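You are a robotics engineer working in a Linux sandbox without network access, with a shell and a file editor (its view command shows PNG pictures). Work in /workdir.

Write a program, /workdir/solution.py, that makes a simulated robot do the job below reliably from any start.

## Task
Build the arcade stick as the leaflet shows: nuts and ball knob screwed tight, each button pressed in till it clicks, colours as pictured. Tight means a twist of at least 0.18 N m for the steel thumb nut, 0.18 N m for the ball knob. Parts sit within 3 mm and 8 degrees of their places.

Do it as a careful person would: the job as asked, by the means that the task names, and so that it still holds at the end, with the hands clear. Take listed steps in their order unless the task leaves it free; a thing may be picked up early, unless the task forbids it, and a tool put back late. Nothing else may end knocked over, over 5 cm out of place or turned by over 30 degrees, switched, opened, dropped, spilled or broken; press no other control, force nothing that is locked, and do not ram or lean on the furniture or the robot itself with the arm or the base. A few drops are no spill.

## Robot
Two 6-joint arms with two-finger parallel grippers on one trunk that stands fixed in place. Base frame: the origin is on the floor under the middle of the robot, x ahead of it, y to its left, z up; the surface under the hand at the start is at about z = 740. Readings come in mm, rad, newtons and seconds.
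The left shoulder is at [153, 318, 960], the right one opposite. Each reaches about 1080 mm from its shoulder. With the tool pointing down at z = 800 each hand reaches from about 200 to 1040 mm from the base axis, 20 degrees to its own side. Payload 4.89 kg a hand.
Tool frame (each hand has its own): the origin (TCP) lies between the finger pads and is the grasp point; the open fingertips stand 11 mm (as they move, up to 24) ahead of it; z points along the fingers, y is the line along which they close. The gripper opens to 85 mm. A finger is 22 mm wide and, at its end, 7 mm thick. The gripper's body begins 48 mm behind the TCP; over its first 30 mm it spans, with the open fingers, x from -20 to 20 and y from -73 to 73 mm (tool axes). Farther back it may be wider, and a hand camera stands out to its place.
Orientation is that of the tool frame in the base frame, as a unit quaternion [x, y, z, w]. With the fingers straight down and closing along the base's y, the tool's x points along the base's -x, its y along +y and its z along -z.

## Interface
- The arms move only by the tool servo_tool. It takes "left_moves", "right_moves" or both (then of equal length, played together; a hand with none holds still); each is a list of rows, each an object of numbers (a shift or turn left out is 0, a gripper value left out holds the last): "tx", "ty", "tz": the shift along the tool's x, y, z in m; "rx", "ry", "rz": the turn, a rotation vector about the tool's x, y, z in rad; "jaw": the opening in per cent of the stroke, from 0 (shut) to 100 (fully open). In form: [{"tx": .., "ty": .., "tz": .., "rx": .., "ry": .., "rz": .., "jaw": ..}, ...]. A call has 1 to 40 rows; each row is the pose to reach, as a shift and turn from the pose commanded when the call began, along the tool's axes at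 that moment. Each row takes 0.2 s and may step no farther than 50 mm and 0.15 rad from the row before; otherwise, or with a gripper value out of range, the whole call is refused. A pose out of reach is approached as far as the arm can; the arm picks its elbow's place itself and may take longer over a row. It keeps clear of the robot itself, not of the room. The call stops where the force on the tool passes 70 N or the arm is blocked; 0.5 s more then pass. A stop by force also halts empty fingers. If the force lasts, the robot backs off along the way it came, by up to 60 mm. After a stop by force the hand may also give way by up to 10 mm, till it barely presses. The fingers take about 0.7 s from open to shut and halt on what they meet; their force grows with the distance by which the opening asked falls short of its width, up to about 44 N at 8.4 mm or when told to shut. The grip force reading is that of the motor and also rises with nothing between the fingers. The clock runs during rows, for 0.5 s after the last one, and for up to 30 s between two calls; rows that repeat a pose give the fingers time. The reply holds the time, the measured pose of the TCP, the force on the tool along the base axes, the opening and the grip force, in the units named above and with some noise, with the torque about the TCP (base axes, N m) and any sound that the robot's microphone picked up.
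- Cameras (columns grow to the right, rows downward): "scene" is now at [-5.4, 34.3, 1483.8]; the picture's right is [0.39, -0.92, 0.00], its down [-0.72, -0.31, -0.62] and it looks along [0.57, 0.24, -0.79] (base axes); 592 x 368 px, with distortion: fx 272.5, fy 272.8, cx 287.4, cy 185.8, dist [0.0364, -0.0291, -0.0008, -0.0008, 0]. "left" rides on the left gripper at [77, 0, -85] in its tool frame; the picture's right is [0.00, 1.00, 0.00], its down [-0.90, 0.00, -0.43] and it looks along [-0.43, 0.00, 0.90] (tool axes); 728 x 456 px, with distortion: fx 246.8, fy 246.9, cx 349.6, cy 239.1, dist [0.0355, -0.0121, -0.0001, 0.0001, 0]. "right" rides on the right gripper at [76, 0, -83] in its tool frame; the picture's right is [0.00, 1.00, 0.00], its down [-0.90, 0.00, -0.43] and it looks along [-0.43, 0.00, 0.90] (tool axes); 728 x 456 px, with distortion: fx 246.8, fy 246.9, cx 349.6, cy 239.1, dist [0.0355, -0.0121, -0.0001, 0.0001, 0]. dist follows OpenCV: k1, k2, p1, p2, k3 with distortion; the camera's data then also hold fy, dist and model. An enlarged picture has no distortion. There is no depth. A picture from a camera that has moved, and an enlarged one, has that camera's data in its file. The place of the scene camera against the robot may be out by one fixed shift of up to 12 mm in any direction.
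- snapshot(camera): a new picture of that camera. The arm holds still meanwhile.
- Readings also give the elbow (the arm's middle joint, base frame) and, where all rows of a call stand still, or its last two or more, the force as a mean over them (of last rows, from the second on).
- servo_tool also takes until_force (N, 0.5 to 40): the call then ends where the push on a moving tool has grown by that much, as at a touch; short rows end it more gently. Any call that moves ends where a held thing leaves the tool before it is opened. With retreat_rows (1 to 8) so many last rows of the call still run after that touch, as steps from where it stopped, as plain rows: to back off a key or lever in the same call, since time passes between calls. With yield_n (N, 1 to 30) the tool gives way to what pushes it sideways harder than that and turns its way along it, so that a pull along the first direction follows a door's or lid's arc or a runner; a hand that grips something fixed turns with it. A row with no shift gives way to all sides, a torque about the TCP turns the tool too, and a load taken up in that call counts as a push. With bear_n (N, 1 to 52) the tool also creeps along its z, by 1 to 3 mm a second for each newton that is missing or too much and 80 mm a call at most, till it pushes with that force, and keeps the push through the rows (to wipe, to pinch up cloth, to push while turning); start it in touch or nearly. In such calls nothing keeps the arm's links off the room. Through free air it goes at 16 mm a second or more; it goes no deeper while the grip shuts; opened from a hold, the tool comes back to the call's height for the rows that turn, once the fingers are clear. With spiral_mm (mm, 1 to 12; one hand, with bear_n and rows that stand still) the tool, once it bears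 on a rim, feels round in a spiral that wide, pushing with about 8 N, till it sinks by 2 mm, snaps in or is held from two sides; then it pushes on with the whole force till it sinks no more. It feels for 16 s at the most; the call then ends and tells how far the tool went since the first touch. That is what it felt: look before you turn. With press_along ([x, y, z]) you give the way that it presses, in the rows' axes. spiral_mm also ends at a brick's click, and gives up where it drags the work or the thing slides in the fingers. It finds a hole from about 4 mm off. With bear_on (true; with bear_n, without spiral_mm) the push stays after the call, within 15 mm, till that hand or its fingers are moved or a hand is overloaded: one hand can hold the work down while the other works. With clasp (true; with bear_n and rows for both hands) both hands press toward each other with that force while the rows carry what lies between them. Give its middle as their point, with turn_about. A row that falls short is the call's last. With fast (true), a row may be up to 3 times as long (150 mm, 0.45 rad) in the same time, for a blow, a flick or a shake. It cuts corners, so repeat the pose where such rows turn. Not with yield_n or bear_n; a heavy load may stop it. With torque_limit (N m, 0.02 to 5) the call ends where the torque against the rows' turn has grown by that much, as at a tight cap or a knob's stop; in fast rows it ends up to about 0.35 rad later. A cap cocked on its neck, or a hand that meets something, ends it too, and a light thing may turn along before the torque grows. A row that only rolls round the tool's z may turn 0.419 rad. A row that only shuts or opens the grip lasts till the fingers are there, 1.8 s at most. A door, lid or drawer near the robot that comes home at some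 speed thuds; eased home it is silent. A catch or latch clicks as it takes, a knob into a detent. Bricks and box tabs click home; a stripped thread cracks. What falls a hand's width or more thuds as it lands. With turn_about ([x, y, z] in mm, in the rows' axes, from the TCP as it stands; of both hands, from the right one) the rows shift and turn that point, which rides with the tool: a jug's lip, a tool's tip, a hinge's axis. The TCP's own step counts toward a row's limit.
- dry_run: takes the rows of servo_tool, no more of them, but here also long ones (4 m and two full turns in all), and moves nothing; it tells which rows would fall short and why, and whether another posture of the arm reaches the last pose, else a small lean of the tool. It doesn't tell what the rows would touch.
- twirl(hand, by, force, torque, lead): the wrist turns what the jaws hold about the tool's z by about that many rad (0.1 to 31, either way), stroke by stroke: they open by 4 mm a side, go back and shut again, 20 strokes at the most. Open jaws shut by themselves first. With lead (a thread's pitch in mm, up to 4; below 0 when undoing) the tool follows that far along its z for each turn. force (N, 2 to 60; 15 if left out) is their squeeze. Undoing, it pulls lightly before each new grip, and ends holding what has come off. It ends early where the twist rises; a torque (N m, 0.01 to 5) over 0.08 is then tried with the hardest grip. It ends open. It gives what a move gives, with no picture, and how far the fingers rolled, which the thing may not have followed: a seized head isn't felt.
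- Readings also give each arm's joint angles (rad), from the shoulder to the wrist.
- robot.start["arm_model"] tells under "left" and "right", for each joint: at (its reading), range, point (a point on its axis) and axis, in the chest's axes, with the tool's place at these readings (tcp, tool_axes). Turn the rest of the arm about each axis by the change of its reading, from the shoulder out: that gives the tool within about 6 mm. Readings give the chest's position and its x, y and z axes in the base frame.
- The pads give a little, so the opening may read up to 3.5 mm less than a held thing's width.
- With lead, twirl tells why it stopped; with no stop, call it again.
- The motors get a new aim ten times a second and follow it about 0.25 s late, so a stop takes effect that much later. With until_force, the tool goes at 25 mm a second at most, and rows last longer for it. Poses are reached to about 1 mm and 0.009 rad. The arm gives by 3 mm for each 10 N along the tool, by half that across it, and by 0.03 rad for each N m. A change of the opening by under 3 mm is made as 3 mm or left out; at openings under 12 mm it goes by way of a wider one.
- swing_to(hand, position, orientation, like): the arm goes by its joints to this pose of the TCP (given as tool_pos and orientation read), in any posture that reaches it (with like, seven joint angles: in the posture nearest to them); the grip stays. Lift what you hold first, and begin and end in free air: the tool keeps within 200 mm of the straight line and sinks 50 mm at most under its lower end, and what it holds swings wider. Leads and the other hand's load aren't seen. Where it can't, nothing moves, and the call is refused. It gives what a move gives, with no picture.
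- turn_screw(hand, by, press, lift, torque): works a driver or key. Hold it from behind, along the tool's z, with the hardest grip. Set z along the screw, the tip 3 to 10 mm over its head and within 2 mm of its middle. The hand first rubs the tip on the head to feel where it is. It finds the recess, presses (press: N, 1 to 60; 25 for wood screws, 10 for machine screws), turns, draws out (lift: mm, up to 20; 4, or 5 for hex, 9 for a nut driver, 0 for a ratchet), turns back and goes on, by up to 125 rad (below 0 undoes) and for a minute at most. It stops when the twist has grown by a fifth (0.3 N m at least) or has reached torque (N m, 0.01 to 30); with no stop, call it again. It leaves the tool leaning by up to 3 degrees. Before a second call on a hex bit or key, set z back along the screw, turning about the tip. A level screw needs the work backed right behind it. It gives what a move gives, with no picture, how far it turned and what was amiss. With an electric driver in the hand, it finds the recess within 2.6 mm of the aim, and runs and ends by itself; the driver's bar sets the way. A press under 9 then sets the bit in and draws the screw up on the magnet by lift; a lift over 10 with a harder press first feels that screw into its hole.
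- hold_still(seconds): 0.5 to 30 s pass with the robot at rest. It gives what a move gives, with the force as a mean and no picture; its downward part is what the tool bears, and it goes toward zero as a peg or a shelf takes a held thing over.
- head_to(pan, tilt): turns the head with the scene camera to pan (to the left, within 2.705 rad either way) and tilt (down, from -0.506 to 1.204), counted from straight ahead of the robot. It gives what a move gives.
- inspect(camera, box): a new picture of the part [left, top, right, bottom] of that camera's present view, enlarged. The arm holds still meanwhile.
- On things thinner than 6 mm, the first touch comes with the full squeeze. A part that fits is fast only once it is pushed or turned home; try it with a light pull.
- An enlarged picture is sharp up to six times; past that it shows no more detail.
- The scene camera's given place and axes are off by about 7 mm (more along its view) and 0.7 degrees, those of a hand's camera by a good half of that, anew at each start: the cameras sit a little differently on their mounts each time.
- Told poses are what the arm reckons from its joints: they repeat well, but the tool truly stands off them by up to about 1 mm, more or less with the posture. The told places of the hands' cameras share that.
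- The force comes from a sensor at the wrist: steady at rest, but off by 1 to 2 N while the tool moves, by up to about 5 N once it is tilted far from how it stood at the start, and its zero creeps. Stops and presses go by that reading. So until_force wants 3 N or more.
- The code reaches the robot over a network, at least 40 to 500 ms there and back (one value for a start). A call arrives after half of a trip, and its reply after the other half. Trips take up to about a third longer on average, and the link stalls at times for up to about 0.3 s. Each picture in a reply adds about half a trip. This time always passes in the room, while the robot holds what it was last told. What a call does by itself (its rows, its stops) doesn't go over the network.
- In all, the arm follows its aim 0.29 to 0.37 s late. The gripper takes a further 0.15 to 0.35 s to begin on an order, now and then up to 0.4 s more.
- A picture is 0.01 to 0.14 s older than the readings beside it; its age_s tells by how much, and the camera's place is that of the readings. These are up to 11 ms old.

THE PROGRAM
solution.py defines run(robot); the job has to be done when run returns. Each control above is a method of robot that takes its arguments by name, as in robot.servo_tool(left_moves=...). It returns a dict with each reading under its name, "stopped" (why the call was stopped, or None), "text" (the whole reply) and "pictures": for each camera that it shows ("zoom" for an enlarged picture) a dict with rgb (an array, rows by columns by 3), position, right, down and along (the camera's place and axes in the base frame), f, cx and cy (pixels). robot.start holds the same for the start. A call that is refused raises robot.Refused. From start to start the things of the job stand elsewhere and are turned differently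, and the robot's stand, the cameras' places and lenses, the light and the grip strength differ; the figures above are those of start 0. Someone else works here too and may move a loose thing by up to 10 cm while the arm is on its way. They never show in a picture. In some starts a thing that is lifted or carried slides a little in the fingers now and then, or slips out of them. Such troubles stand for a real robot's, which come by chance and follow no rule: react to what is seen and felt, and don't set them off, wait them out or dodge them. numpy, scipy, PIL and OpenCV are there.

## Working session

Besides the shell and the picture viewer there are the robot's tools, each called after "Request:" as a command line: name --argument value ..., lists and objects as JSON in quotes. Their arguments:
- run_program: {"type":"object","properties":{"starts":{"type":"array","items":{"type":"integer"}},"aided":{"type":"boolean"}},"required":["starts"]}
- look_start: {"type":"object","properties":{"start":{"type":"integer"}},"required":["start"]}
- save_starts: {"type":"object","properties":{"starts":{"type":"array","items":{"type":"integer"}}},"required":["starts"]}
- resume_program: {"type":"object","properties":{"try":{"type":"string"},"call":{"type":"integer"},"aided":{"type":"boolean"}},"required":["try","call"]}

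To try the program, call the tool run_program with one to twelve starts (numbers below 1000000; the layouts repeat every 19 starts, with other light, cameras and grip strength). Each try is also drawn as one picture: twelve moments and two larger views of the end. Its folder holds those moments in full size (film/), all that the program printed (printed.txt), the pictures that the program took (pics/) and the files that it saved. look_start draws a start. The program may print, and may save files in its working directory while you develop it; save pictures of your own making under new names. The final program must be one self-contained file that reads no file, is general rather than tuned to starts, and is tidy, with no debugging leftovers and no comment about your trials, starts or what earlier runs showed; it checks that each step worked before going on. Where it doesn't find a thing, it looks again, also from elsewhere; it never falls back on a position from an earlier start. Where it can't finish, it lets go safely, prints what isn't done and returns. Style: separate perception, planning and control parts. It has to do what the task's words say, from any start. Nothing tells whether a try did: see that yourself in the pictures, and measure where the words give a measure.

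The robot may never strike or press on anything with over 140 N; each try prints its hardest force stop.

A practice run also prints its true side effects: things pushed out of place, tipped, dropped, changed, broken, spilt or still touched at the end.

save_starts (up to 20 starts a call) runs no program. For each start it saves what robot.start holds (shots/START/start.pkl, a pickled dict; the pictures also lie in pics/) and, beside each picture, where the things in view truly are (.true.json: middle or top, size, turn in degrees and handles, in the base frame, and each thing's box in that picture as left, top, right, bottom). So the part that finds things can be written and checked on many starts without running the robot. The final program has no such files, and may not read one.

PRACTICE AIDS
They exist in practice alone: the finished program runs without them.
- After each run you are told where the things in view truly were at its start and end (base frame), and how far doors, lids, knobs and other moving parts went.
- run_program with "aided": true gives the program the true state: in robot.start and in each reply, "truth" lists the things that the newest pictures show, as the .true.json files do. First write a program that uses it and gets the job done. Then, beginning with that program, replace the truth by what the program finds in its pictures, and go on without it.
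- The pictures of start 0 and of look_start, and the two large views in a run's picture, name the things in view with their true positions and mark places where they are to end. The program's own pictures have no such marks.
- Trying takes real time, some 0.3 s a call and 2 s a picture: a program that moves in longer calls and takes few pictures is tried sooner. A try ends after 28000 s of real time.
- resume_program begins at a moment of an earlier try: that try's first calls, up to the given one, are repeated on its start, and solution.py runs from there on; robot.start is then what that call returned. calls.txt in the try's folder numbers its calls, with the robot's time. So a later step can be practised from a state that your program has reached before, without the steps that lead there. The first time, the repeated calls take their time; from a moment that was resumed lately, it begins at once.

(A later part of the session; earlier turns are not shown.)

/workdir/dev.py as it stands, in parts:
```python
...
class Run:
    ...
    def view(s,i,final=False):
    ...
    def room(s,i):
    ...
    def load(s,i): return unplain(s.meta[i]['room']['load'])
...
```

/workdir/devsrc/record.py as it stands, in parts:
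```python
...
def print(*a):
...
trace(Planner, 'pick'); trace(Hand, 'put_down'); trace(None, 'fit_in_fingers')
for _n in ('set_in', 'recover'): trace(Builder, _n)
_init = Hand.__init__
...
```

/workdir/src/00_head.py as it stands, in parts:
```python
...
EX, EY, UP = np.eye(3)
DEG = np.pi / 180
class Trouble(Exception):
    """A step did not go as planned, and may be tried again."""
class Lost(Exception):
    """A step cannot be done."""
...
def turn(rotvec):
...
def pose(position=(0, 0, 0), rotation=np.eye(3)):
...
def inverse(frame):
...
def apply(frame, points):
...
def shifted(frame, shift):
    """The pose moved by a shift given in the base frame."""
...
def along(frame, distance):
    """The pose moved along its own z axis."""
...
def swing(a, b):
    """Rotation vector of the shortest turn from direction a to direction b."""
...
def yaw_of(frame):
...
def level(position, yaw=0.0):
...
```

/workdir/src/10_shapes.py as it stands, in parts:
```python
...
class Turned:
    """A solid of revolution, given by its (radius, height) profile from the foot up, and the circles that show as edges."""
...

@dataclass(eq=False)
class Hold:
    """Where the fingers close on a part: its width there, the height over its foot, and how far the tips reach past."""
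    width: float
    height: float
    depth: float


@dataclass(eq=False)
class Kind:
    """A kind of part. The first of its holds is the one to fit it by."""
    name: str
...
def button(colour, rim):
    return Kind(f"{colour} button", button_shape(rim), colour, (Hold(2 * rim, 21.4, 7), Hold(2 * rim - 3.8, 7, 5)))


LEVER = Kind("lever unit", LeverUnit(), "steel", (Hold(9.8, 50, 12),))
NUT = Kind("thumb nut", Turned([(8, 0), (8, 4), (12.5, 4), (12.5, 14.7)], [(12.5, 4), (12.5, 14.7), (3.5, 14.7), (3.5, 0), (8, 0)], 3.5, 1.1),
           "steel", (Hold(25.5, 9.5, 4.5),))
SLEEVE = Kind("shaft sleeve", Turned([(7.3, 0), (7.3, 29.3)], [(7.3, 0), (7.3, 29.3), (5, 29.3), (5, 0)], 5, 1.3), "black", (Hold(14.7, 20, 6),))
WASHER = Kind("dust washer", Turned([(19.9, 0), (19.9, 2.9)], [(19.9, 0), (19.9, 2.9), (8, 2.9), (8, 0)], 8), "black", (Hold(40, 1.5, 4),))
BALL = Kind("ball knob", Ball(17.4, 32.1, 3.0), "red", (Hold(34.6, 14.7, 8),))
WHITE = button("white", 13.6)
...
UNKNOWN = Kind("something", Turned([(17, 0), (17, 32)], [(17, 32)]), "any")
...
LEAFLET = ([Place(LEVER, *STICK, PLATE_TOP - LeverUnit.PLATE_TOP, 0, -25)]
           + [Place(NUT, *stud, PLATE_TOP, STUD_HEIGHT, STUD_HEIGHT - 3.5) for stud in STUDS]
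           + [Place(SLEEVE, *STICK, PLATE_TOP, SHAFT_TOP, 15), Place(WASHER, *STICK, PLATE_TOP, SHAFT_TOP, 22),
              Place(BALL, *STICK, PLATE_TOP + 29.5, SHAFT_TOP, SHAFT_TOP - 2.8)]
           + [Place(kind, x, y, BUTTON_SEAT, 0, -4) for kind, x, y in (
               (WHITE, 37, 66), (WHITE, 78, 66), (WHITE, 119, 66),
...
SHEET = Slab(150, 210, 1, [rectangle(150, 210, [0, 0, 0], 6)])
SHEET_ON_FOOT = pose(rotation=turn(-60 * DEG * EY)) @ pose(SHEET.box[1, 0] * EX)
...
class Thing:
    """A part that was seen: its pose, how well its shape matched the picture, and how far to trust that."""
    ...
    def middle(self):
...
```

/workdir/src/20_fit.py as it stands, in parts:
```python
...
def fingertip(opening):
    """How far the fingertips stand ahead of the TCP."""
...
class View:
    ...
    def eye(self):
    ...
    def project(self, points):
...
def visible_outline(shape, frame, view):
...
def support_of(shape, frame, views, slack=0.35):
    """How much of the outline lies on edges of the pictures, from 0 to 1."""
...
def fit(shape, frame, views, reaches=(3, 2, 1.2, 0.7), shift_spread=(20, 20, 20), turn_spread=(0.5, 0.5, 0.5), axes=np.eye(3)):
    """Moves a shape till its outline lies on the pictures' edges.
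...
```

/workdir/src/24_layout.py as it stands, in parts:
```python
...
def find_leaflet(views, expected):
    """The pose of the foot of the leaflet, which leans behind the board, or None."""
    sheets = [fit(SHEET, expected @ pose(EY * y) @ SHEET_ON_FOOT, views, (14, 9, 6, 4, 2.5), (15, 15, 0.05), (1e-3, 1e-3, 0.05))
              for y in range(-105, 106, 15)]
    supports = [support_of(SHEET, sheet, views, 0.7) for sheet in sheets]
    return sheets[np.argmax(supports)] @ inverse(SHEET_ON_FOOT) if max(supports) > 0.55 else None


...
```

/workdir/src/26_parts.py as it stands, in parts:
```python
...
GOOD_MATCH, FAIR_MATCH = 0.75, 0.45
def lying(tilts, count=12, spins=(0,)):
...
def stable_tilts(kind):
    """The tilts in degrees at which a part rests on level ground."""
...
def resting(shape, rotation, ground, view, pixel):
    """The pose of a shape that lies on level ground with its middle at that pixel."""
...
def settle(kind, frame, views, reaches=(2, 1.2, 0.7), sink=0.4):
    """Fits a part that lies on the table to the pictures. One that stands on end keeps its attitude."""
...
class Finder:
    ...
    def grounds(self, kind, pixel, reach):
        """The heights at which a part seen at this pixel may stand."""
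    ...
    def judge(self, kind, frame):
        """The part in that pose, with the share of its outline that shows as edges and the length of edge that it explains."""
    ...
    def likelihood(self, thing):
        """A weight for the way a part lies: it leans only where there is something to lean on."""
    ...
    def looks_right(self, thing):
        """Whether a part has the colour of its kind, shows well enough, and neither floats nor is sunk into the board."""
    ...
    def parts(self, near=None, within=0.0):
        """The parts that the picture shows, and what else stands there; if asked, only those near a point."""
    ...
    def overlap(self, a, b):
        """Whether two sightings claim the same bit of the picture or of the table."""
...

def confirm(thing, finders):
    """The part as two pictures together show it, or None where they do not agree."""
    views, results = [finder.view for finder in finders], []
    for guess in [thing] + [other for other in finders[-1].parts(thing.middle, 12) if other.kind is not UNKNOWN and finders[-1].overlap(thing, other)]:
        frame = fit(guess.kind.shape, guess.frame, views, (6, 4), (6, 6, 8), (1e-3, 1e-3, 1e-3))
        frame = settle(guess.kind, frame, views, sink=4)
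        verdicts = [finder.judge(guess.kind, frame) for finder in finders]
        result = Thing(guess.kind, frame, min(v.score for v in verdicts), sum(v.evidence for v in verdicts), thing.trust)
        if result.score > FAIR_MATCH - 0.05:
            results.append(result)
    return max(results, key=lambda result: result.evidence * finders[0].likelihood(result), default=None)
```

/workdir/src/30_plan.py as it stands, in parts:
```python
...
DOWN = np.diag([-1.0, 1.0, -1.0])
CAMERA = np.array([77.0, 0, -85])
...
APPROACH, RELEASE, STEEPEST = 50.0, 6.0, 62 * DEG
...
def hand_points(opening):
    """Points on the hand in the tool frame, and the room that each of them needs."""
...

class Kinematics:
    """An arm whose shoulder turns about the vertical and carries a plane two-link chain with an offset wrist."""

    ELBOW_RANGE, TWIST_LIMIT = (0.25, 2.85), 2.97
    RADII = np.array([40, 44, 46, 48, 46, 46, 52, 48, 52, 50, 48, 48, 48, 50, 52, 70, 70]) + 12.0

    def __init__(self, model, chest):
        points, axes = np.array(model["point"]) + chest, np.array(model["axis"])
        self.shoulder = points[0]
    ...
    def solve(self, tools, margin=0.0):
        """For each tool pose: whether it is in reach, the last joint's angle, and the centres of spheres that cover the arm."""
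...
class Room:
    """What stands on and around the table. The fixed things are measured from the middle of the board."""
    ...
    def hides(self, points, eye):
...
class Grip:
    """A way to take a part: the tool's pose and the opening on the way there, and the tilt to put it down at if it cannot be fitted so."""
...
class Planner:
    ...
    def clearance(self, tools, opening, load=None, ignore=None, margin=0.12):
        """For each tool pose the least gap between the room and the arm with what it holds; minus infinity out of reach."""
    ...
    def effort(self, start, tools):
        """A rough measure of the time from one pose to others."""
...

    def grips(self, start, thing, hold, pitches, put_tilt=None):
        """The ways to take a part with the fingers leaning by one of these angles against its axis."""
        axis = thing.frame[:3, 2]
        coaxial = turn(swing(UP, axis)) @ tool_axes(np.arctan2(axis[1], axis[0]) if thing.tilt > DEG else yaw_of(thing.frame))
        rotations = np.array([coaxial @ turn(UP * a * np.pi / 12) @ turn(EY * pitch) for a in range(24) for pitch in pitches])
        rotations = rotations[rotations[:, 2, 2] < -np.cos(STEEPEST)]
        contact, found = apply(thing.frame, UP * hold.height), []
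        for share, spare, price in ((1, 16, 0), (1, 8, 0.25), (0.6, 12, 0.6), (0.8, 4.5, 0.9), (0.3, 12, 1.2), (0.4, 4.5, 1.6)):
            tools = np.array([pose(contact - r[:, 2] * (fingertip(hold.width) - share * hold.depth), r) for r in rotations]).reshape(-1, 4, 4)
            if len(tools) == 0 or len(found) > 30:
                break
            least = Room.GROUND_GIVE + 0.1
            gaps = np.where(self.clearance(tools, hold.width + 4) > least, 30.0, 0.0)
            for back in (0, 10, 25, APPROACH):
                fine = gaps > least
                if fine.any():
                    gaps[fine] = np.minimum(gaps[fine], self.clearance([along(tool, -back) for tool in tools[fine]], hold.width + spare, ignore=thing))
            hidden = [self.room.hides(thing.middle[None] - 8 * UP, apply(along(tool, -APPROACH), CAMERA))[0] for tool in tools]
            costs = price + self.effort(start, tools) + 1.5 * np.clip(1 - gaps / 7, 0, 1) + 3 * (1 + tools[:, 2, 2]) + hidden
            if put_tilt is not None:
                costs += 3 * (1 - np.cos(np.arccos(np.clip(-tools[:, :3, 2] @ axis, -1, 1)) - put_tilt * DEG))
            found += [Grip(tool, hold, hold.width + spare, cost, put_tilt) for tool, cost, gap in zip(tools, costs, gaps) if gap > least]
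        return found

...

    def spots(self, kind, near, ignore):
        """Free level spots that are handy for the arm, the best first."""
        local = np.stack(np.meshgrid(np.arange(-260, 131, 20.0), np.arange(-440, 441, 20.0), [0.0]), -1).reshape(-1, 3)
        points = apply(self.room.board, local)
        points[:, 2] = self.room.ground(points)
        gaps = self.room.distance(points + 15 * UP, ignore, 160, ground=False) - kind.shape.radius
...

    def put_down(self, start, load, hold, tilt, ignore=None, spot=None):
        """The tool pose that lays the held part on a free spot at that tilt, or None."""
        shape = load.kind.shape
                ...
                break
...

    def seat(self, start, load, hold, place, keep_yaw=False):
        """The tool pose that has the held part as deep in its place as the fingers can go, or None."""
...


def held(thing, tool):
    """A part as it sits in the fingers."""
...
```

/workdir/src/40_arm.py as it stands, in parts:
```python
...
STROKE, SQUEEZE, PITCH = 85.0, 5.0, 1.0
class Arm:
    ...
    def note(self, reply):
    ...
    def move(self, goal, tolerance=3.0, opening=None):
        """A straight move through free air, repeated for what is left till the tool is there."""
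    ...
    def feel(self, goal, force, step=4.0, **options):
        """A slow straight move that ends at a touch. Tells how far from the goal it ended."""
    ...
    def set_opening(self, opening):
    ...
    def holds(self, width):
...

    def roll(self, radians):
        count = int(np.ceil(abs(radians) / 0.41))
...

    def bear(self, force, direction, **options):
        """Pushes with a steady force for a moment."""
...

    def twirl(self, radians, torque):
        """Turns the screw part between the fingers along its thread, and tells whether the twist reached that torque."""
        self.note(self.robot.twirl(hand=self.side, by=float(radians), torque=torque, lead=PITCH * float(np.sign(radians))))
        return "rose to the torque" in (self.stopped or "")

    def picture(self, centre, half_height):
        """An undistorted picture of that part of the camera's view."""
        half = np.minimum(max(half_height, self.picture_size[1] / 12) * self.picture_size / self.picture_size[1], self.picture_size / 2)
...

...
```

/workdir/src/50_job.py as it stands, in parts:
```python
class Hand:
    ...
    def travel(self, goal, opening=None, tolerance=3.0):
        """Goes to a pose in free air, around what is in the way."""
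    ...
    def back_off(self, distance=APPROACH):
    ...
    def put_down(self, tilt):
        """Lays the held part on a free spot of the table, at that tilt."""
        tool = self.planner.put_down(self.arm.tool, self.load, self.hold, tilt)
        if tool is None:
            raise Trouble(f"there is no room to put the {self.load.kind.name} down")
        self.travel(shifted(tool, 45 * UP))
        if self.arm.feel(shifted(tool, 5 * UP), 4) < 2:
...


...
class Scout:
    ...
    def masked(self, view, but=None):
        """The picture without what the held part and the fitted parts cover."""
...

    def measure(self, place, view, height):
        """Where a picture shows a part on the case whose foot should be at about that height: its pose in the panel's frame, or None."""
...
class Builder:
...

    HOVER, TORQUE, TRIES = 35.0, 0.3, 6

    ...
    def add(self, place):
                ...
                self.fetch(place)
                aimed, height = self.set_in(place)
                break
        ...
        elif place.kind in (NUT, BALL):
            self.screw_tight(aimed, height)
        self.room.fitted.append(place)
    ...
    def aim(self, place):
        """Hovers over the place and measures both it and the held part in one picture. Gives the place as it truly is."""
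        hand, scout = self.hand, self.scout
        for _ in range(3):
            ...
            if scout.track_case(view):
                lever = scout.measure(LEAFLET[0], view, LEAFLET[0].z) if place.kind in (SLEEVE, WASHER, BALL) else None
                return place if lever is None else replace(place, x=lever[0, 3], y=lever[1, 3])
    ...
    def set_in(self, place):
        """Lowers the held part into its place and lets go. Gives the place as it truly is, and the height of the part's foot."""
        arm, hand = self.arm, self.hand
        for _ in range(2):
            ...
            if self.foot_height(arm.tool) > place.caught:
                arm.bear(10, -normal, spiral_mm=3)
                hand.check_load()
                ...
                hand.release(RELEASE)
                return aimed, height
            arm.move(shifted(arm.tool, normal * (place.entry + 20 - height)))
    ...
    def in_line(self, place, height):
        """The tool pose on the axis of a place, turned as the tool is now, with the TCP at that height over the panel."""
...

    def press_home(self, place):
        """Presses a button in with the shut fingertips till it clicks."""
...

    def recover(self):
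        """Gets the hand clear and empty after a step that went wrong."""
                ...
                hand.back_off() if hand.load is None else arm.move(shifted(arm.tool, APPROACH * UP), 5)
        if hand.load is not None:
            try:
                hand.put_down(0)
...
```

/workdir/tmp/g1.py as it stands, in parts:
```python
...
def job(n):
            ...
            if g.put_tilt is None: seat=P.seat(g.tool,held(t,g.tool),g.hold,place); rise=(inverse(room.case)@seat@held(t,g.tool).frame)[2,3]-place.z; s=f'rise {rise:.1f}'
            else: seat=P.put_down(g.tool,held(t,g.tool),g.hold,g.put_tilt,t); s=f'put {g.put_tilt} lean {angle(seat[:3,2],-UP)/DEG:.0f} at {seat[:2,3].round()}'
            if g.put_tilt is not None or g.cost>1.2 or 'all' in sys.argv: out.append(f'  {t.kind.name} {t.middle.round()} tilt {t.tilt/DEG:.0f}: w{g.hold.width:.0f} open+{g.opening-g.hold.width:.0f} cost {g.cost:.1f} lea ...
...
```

```bash
cd /workdir && python3 - <<'E'
def sub(p,a,b):
    s=open(p).read(); assert s.count(a)==1,(p,a[:60],s.count(a)); open(p,'w').write(s.replace(a,b))
def between(p,a,b,new):
    s=open(p).read(); i=s.index(a); j=s.index(b,i); open(p,'w').write(s[:i]+new+s[j:])
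P='src/10_shapes.py'
between(P,'''    """Where the fingers close on a part''','\n\n@dataclass(eq=False)\nclass Kind','''    """Where the fingers close on a part: its width there, the height over its foot, and how far the tips reach past.

    The side that the pads can bear on runs up and down from that height by span.
    """
    width: float
    height: float
    depth: float
    span: float
''')
sub(P,'(Hold(2 * rim, 21.4, 7), Hold(2 * rim - 3.8, 7, 5))','(Hold(2 * rim, 21.4, 7, 1), Hold(2 * rim - 3.8, 7, 5, 5))')
sub(P,'Hold(9.8, 50, 12)','Hold(9.8, 50, 12, 12)')
between(P,'NUT = Kind(','SLEEVE = Kind','''NUT = Kind("thumb nut", Turned([(8, 0), (8, 4), (12.3, 4), (12.3, 13.8), (11.7, 14.7)],
                               [(12.3, 4.2), (11.7, 14.7), (3.65, 14.7), (3.65, 0), (8, 0)], 3.65, 1.1), "steel", (Hold(25.5, 9.5, 4.5, 4.5),))
''')
sub(P,'Hold(14.7, 20, 6)','Hold(14.7, 20, 6, 9)'); sub(P,'Hold(40, 1.5, 4)','Hold(40, 1.5, 4, 1.4)'); sub(P,'Hold(34.6, 14.7, 8)','Hold(34.6, 14.7, 8, 0)')

P='src/24_layout.py'
sub(P,'''    supports = [support_of(SHEET, sheet, views, 0.7) for sheet in sheets]
    return sheets[np.argmax(supports)] @ inverse(SHEET_ON_FOOT) if max(supports) > 0.55 else None''','''    best = max(sheets, key=lambda sheet: sum(support_of(SHEET, sheet, [view], 0.7) * len(visible_outline(SHEET, sheet, view)[0]) for view in views))
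    return best @ inverse(SHEET_ON_FOOT) if support_of(SHEET, best, views, 0.7) > 0.55 else None''')

P='src/26_parts.py'
between(P,'def confirm(thing, finders):','    return max(results, key=lambda result: result.evidence','''def confirm(thing, finders):
    """The part as two pictures together show it, or None where they do not agree."""
    first, second = finders
    views, results, pixel = [first.view, second.view], [], first.view.project(thing.middle)
    guesses = [thing] + [other for other in second.parts(thing.middle, 12) if other.kind is not UNKNOWN and second.overlap(thing, other)]
    if thing.kind not in (LEVER, BALL):
        guesses += [Thing(thing.kind, resting(thing.kind.shape, np.eye(3), ground, first.view, pixel)) for ground in first.grounds(thing.kind, pixel, 0)]
    for guess in guesses:
        frame = settle(guess.kind, fit(guess.kind.shape, guess.frame, views, (5, 3), (5, 5, 0.3), (1e-3, 1e-3, 1e-3)), views)
        verdicts = [finder.judge(guess.kind, frame) for finder in finders]
        result = Thing(guess.kind, frame, min(v.score for v in verdicts), sum(v.evidence for v in verdicts), thing.trust)
        if result.score > FAIR_MATCH - 0.05 and first.looks_right(result):
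            results.append(result)
''')
sub(P,'result.evidence * finders[0].likelihood(result)','result.evidence * first.likelihood(result)')

P='src/30_plan.py'
between(P,'    def grips(self, start, thing','    def spots(self','''    def grips(self, start, thing, put_tilt):
        """The best few ways to take a part that is to be put down at that tilt or, with None, to be fitted."""
        kind, axis = thing.kind, thing.frame[:3, 2]
        base = pose(thing.frame[:3, 3], turn(swing(UP, axis)) @ turn(UP * (np.arctan2(axis[1], axis[0]) if thing.tilt > DEG else yaw_of(thing.frame))))
        spins, options = np.array([base @ level((0, 0, 0), a * np.pi / 12) for a in range(24)]), []
        for hold in kind.holds[:1] if put_tilt is None else kind.holds:
            for price, frame in ways_to_hold(kind, hold, put_tilt):
                tools = spins @ inverse(frame)
                tools = tools[(tools[:, 2, 2] < -np.cos(STEEPEST)) & self.kinematics.solve(tools, 0.12)[0]]
                costs = price + self.effort(start, tools) + 3 * (1 + tools[:, 2, 2])
                options += [Grip(tool, hold, hold.width, cost, put_tilt) for tool, cost in zip(tools, costs)]
        found, least = [], Room.GROUND_GIVE + 0.1
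        for grip in sorted(options, key=lambda grip: grip.cost)[:1500]:
            if len(found) >= 8 and grip.cost > sorted(other.cost for other in found)[7]:
                break
            if self.clearance([grip.tool], grip.hold.width + 4)[0] < least:
                continue
            path = [along(grip.tool, -back) for back in (0, 10, 25, APPROACH)]
            hidden = self.room.hides(thing.middle[None] - 8 * UP, apply(path[-1], CAMERA))[0]
            for spare, price in ((16, 0), (8, 0.3), (4.5, 0.9)):
                gaps = self.clearance(path, grip.hold.width + spare, ignore=thing)
                if gaps.min() > least:
                    found.append(replace(grip, opening=grip.hold.width + spare, cost=grip.cost + price + hidden + 1.5 * max(1 - gaps.min() / 7, 0)))
                    break
        return sorted(found, key=lambda grip: grip.cost)[:8]

    def pick(self, start, thing, place=None):
        """How to take a part: so that it can be fitted in its place at once, or else so that it can be put down in a better way."""
        kind, tilt = thing.kind, thing.tilt / DEG
        if place is not None and tilt < (30 if kind is not BALL else 1):
            for grip in self.grips(start, thing, None):
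                if self.seat(grip.tool, held(thing, grip.tool), grip.hold, place) is not None:
                    return grip
        lying_tilt = 90 if kind is BALL else next((t for t in stable_tilts(kind) if 80 < t < 100), None)
        for put_tilt in [0] * (tilt < 115) + [lying_tilt] * (lying_tilt is not None and tilt > 40):
            for grip in self.grips(start, thing, put_tilt):
                if self.put_down(grip.tool, held(thing, grip.tool), grip.hold, put_tilt, thing) is not None:
                    return grip
        raise Trouble(f"the {kind.name} lies where the fingers cannot take it")

''')
between(P,'    def put_down(self, start','    def seat(self','''    def put_down(self, start, load, hold, tilt, ignore=None, least=Room.GROUND_GIVE):
        """The tool pose that lays the held part on a free spot at that tilt, with that least gap to the hand, or None."""
        shape = load.kind.shape
        rotations = np.array(lying([tilt], 12, range(0, 360, 15)))
        rotations = rotations[(rotations @ load.frame[:3, :3].T)[:, 2, 2] < -np.cos(STEEPEST + 8 * DEG)]
        for spot in self.spots(load.kind, start[:3, 3], ignore)[:60:5] if len(rotations) else ():
            tools = np.array([pose(spot - r @ shape.middle - UP * ((shape.hull - shape.middle) @ r[2]).min(), r) for r in rotations]) @ inverse(load.frame)
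            gaps = np.min([self.clearance(tools, hold.width, ignore=ignore)]
                          + [self.clearance([along(tool, -back) for tool in tools], hold.width + 14, ignore=ignore) for back in (0, APPROACH)], 0)
            if gaps.max() > least:
                costs = self.effort(start, tools) + 3 * (1 + tools[:, 2, 2]) + np.clip(1 - gaps / 10, 0, 2) + 99 * (gaps <= least)
                return tools[np.argmin(costs)]
        return None

''')
sub(P,'''class Kinematics:''','''def ways_to_hold(kind, hold, put_tilt):
    """Yields a price and the part's pose in the tool frame, for each way the pads can hold it and still put it down at that tilt."""
    tip, (points, needs) = fingertip(hold.width), hand_points(hold.width)
    side = UP * np.linspace(-hold.span, hold.span, 7)[:, None]
    for pitch in [0] if put_tilt is None else [pitch for pitch in range(-165, 180, 15) if abs(abs(pitch) - put_tilt) * DEG < STEEPEST]:
        rotation = turn(EY * pitch * DEG) @ DOWN
        lean = (pitch - np.sign(pitch) * (put_tilt or 0)) * DEG
        up = turn(EY * lean) @ -UP
        for share, aside in ((share, aside) for share in (1, 0.6, 0.3, 0) for aside in ((0, -3.5, 3.5) if pitch else (0,))):
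            contact = np.array([aside, 0, tip - share * hold.depth])
            frame = pose(contact - rotation[:, 2] * hold.height, rotation)
            x, _, z = (contact + side @ rotation.T).T
            inset = np.sort(np.clip(np.minimum(11 - abs(x), tip - z), 0, 4.5))[-3:].mean()
            footroom = (points @ up - needs).min() - (apply(frame, kind.shape.hull) @ up).min()
            if inset > 1.1 and (put_tilt is None or footroom > 0.25):
                yield 0.5 * (4.5 - inset) + 0.3 * (1 - share) + 0.03 * abs(aside) + 3 * (1 - np.cos(lean)) + 0.3 * (put_tilt is not None and footroom < 1.2), frame


class Kinematics:''')

P='src/40_arm.py'
between(P,'    def twirl(self','    def picture','''    def twirl(self, radians, torque):
        """Turns the screw part between the fingers along its thread. Tells how far it should have gone, and whether the twist reached that torque."""
        reply = self.robot.twirl(hand=self.side, by=float(radians), torque=torque, lead=PITCH * float(np.sign(radians)))
        self.note(reply)
        return PITCH * abs(float(reply["fingers rolled"])) / (2 * np.pi), "rose to the torque" in (self.stopped or "")

''')
between(P,'    def roll(self','    def bear','')

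P='src/50_job.py'
between(P,'''        tool = self.planner.put_down(self.arm.tool''','''        self.travel(shifted(tool, 45 * UP))''','''        as_held = Thing(self.load.kind, self.arm.tool @ self.load.frame).tilt / DEG
        for tilt, least in ((tilt, Room.GROUND_GIVE), (tilt, -2), (as_held, -4)):
            tool = self.planner.put_down(self.arm.tool, self.load, self.hold, tilt, least=least)
            if tool is not None:
                break
        else:
            raise Lost(f"there is no room to put the {self.load.kind.name} down")
''')
between(P,'    def measure(self, place','\n\n# =====','''    def measure(self, place, view):
        """How a picture shows a part that should sit in its place: its pose in the panel's frame, or None."""
        case, shape, views = self.room.case, place.kind.shape, [self.masked(view, place.kind)]
        frame = fit(shape, case @ place.frame, views, (2, 1.2, 0.7, 0.5), (0.6, 0.6, 0.1), (0.002, 0.002, 0.02), case[:3, :3])
        return inverse(case) @ frame if support_of(shape, frame, views) > 0.3 else None
''')
sub(P,'scout.measure(LEAFLET[0], view, LEAFLET[0].z)','scout.measure(LEAFLET[0], view)')
sub(P,'''                aimed, height = self.set_in(place)''','''                aimed = self.set_in(place)''')
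sub(P,'self.screw_tight(aimed, height)','self.screw_tight(aimed)')
sub(P,'''Gives the place as it truly is, and the height of the part's foot."""
        arm, hand''','''Gives the place as it truly is."""
        arm, hand''')
sub(P,'return aimed, height','return aimed')
sub(P,'spiral_mm=3','spiral_mm=4')
between(P,'    def press_home','    def recover','''    def touch(self, place):
        """Feels for the top of a part on the case with the shut fingertips. Tells how far it stands over its seat."""
        arm, top = self.arm, place.z + place.kind.shape.height + fingertip(0)
        arm.move(self.in_line(place, top + 16))
        arm.set_opening(0)
        if arm.feel(self.in_line(place, top + 5), 4, step=3) < 1.5:
            arm.feel(self.in_line(place, top - 4), 4, step=1)
        return apply(inverse(self.room.case), arm.tool[:3, 3])[2] - top

    def press_home(self, place):
        """Presses a button in till it clicks."""
        clicks = self.arm.clicks
        if self.touch(place) < -2.5:
            raise Lost(f"the {place.kind.name} is not in its hole")
        for force in (25, 35, 44, 52):
            self.arm.bear(force, -self.room.case[:3, 2])
            if self.arm.clicks > clicks:
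                return
        raise Lost(f"the {place.kind.name} did not click")

    def screw_tight(self, place):
        """Turns a nut or the ball down its thread till it sits on its seat and takes the torque."""
        arm, hold, left = self.arm, place.kind.holds[0], self.THREAD
        for _ in range(6):
            arm.move(self.in_line(place, place.z + left + hold.height - hold.depth + 1.5 + fingertip(hold.width)), 0.4)
            gone, tight = arm.twirl(31, self.TORQUE)
            left = max(left - gone, 0)
            if tight:
                left = self.touch(place)
                if left < 2.5:
                    return
                self.hand.back_off(8)
                arm.set_opening(hold.width + 10)
        raise Lost(f"the {place.kind.name} is not tight")

''')
sub(P,'HOVER, TORQUE, TRIES = 35.0, 0.3, 6','HOVER, THREAD, TORQUE, TRIES = 35.0, 6.0, 0.3, 6')
between(P,'''        if hand.load is not None:
            try:''','\n\ndef run','''        while hand.load is not None:
            try:
                hand.put_down(0)
            except Trouble as trouble:
                print(trouble)
                if hand.load is not None and arm.holds(hand.hold.width):
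                    raise Lost(f"the {hand.load.kind.name} could not be put down") from trouble
                self.recover()
''')
sub('devsrc/record.py',"for _n in ('set_in', 'recover')","for _n in ('set_in', 'recover', 'touch')")
s=open('tmp/g1.py').read().replace("g.hold,g.put_tilt,t)","g.hold,g.put_tilt,t)")
E
python3 - <<'E'
import pickle
r=pickle.load(open('/workdir/runs/011_start4/rec.pkl','rb'))
for n,k,v in r['calls']:
    if n=='twirl': print({a:b for a,b in v.items() if not a.startswith(('left','right','chest','text'))}); break
for n,k,v in r['calls']:
    if 'spiral_mm' in k: print({a:b for a,b in v.items() if not a.startswith(('left','right','chest','text'))})
    if 'snap' in v['text']: h=v['heard']
print(repr(h))
E
python3 tmp/p2.py look | tail -30; python3 tmp/g1.py redo
```

```text
{'stopped': None, 'clock': 208.8, 'head pan, tilt': [0.559, 0.876], 'fingers rolled': 19.722, 'strokes': 7}
{'stopped': 'stopped in row 10 (left hand): it sank and bears again, or is held from two sides; the commanded pose is now the measured one', 'clock': 870.7, 'the left tool went since the first touch': [-0.6, 0.0, -11.0], 'head pan, tilt': [0.559, 0.876], 'stopped in row 10 (left hand)': 'it sank and bears again, or is held from two sides; the commanded pose is now the measured one'}
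{'stopped': 'stopped in row 10 (left hand): it sank and bears again, or is held from two sides; the commanded pose is now the measured one', 'clock': 915.4, 'the left tool went since the first touch': [-0.5, -0.1, -11.7], 'head pan, tilt': [0.559, 0.876], 'stopped in row 10 (left hand)': 'it sank and bears again, or is held from two sides; the commanded pose is now the measured one'}
{'stopped': 'stopped in row 10 (left hand): it sank and bears again, or is held from two sides; the commanded pose is now the measured one', 'clock': 988.8, 'the left tool went since the first touch': [-0.7, 0.5, -11.5], 'head pan, tilt': [0.559, 0.876], 'stopped in row 10 (left hand)': 'it sank and bears again, or is held from two sides; the commanded pose is now the measured one'}
{'stopped': None, 'clock': 1087.1, 'the left tool went since the first touch': [-0.8, 1.0, 0.1], 'head pan, tilt': [0.559, 0.876]}
'snap'
{'time': 99, 'views': 287, 'n': 248, 'ok': 247, 'false': 1, 'miss': 1}
010_start0
  survey: lever1 thumb2 shaft1 dust 1 ball 1 white3 blue 1 red b2 yello2 green2 somet1
  final:  lever1 thumb2 shaft1 dust 1 ball 1 white3 blue 2 red b2 yello2 green2 somet0
  white button [463.  15. 753.] tilt 84: w27 open+8 cost 3.7 lean 26 put 84 lean 21 at [385. -48.] 5.1s
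  blue button [457.  58. 755.] tilt 84: w33 open+16 cost 1.8 lean 39 put 0 lean 45 at [417.  58.] 0.2s
010_start2
  survey: lever1 thumb2 shaft1 dust 1 ball 1 white3 blue 2 red b2 yello2 green1 somet0
  final:  lever1 thumb2 shaft1 dust 1 ball 1 white3 blue 2 red b2 yello2 green2 somet0
  thumb nut [480. 532. 752.] tilt 54: w26 open+16 cost 1.7 lean 14 put 0 lean 45 at [389. 740.] 0.8s
010_start5
  survey: lever1 thumb1 shaft1 dust 1 ball 1 white3 blue 2 red b2 yello2 green2 somet0
  final:  lever1 thumb2 shaft1 dust 1 ball 1 white3 blue 2 red b2 yello2 green2 somet0
010_start7
  survey: lever1 thumb2 shaft1 dust 1 ball 1 white3 blue 2 red b2 yello2 green2 somet0
  final:  lever1 thumb2 shaft1 dust 1 ball 1 white3 blue 2 red b2 yello2 green2 somet0
  red button [430.  67. 754.] tilt 180: w29 open+16 cost 2.2 lean 45 put 84 lean 51 at [394.  14.] 0.4s
  blue button [495. -40. 755.] tilt 84: w33 open+16 cost 1.9 lean 39 put 0 lean 45 at [440. -36.] 0.5s
010_start8
  survey: lever1 thumb2 shaft1 dust 1 ball 1 white2 blue 2 red b2 yello2 green2 somet1
  final:  lever1 thumb2 shaft1 dust 1 ball 1 white3 blue 2 red b2 yello2 green2 somet0
  ball knob [777. 807. 757.] tilt 142: w35 open+16 cost 1.0 lean 22 put 90 lean 30 at [584. 785.] 0.4s
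  white button [606. -33. 753.] tilt 84: w27 open+16 cost 2.1 lean 39 put 0 lean 45 at [566. -31.] 0.4s
  green button [867. -37. 767.] tilt 0: w33 open+16 cost 0.5 lean 15 put 0 lean 15 at [567.   7.] 0.2s
  green button [613. 331. 756.] tilt 83: w33 open+16 cost 1.6 lean 38 put 0 lean 45 at [557. 394.] 0.3s
  red button [910.  45. 766.] tilt 0: w33 open+16 cost 0.5 lean 15 put 0 lean 15 at [567.  47.] 0.2s
  blue button [617. 261. 759.] tilt 45: w33 open+16 cost 0.6 lean 30 put 0 lean 15 at [555. 264.] 0.2s
010_start10
  survey: lever1 thumb2 shaft1 dust 1 ball 1 white3 blue 2 red b2 yello2 green2 somet0
  final:  lever1 thumb2 shaft1 dust 1 ball 1 white3 blue 2 red b2 yello2 green2 somet0
  lever unit [862. 941. 770.] tilt 0: w10 open+16 cost 0.5 lean 15 put 0 lean 15 at [543. 858.] 0.2s
  thumb nut [924. 839. 759.] tilt 0: w26 open+16 cost 0.7 lean 15 put 0 lean 15 at [564. 839.] 0.2s
  shaft sleeve [917. 747. 767.] tilt 0: w15 open+16 cost 0.5 lean 15 put 0 lean 15 at [581. 779.] 0.1s
  red button [942.  28. 754.] tilt 0: w33 open+16 cost 0.5 lean 15 put 0 lean 15 at [569.  24.] 0.2s
  blue button [616. 139. 759.] tilt 44: w33 open+16 cost 0.7 lean 29 put 0 lean 15 at [575. 141.] 0.2s
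010_start11
  survey: lever1 thumb2 shaft1 dust 1 ball 1 white3 blue 2 red b2 yello2 green2 somet0
  final:  lever1 thumb2 shaft1 dust 1 ball 1 white3 blue 2 red b2 yello2 green2 somet0
  ball knob [590. 898. 757.] tilt 163: w35 open+16 cost 1.5 lean 43 put 90 lean 30 at [482. 887.] 0.4s
  white button [501.  56. 753.] tilt 84: w27 open+16 cost 2.0 lean 39 put 0 lean 45 at [466.  32.] 0.4s
  yellow button [509. 132. 756.] tilt 84: w33 open+16 cost 1.8 lean 39 put 0 lean 45 at [483. 127.] 0.2s
010_start12
  survey: lever1 thumb2 shaft1 dust 1 ball 1 white3 blue 2 red b2 yello2 green2 somet0
  final:  lever1 thumb2 shaft1 dust 1 ball 1 white3 blue 2 red b2 yello2 green2 somet0
  lever unit [983. 810. 769.] tilt 0: w10 open+16 cost 1.1 lean 30 put 0 lean 30 at [545. 762.] 0.2s
  white button [929. -44. 767.] tilt 0: w27 open+16 cost 1.1 lean 30 put 0 lean 30 at [525. -89.] 0.2s
  green button [958.  27. 754.] tilt 0: w33 open+16 cost 1.1 lean 30 put 0 lean 30 at [723. 145.] 0.3s
  blue button [619.  -2. 756.] tilt 84: w33 open+16 cost 1.9 lean 39 put 0 lean 45 at [582.   8.] 0.2s
010_start13
  survey: lever1 thumb2 shaft1 dust 1 ball 1 white3 blue 2 red b2 yello2 green2 somet0
  final:  lever1 thumb2 shaft1 dust 1 ball 1 white3 blue 2 red b2 yello2 green2 somet0
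  thumb nut [751. 754. 752.] tilt 54: w26 open+16 cost 1.9 lean 14 put 0 lean 45 at [541. 770.] 1.0s
010_start15
  survey: lever1 thumb2 shaft1 dust 1 ball 1 white3 blue 2 red b2 yello2 green2 somet0
  final:  lever1 thumb2 shaft1 dust 1 ball 1 white3 blue 2 red b2 yello2 green2 somet0
  white button [883. -54. 766.] tilt 0: w27 open+16 cost 0.5 lean 15 put 0 lean 15 at [ 475. -105.] 0.2s
  yellow button [ 874. -136.  754.] tilt 0: w33 open+16 cost 1.2 lean 30 put 0 lean 30 at [514. -61.] 0.2s
  blue button [567. 128. 759.] tilt 49: w33 open+16 cost 0.8 lean 19 put 0 lean 30 at [526. 134.] 0.2s
010_start16
  survey: lever1 thumb2 shaft1 dust 1 ball 1 white3 blue 2 red b2 yello2 green2 somet0
  final:  lever1 thumb2 shaft1 dust 1 ball 1 white3 blue 2 red b2 yello2 green2 somet0
  blue button [877. -72. 766.] tilt 0: w33 open+16 cost 0.5 lean 15 put 0 lean 15 at [565.  75.] 0.2s
  red button [973. -11. 755.] tilt 0: w33 open+8 cost 2.1 lean 30 put 0 lean 30 at [561.  73.] 0.6s
  yellow button [ 838. -129.  755.] tilt 0: w33 open+16 cost 0.6 lean 15 put 0 lean 15 at [568.  77.] 0.3s
010_start17
  survey: lever1 thumb2 shaft1 dust 1 ball 1 white3 blue 2 red b2 yello2 green2 somet0
  final:  lever1 thumb2 shaft1 dust 1 ball 1 white3 blue 2 red b2 yello2 green2 somet0
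  ball knob [587. 842. 757.] tilt 116: w35 open+16 cost 0.7 lean 4 put 90 lean 30 at [490. 826.] 0.6s
```

```bash
cd /workdir && ls && wc -l src/*.py devsrc/*.py dev.py && cat build.sh
```

```text
__pycache__
build.sh
dev.py
devsrc
exp
fake.py
mont.py
pics
runs
shots
solution.py
src
start0
tmp
tools_truth.py
   127 src/00_head.py
   259 src/10_shapes.py
   166 src/20_fit.py
    97 src/24_layout.py
   350 src/26_parts.py
   325 src/30_plan.py
   103 src/40_arm.py
   379 src/50_job.py
    28 devsrc/collect.py
    74 devsrc/record.py
    52 dev.py
  1960 total
#!/bin/bash
# ./build.sh [dev files...]  -> solution.py
cd /workdir; cat src/*.py > solution.py; for f in "$@"; do cat devsrc/$f.py >> solution.py; done; python3 -m py_compile solution.py && wc -l solution.py
```

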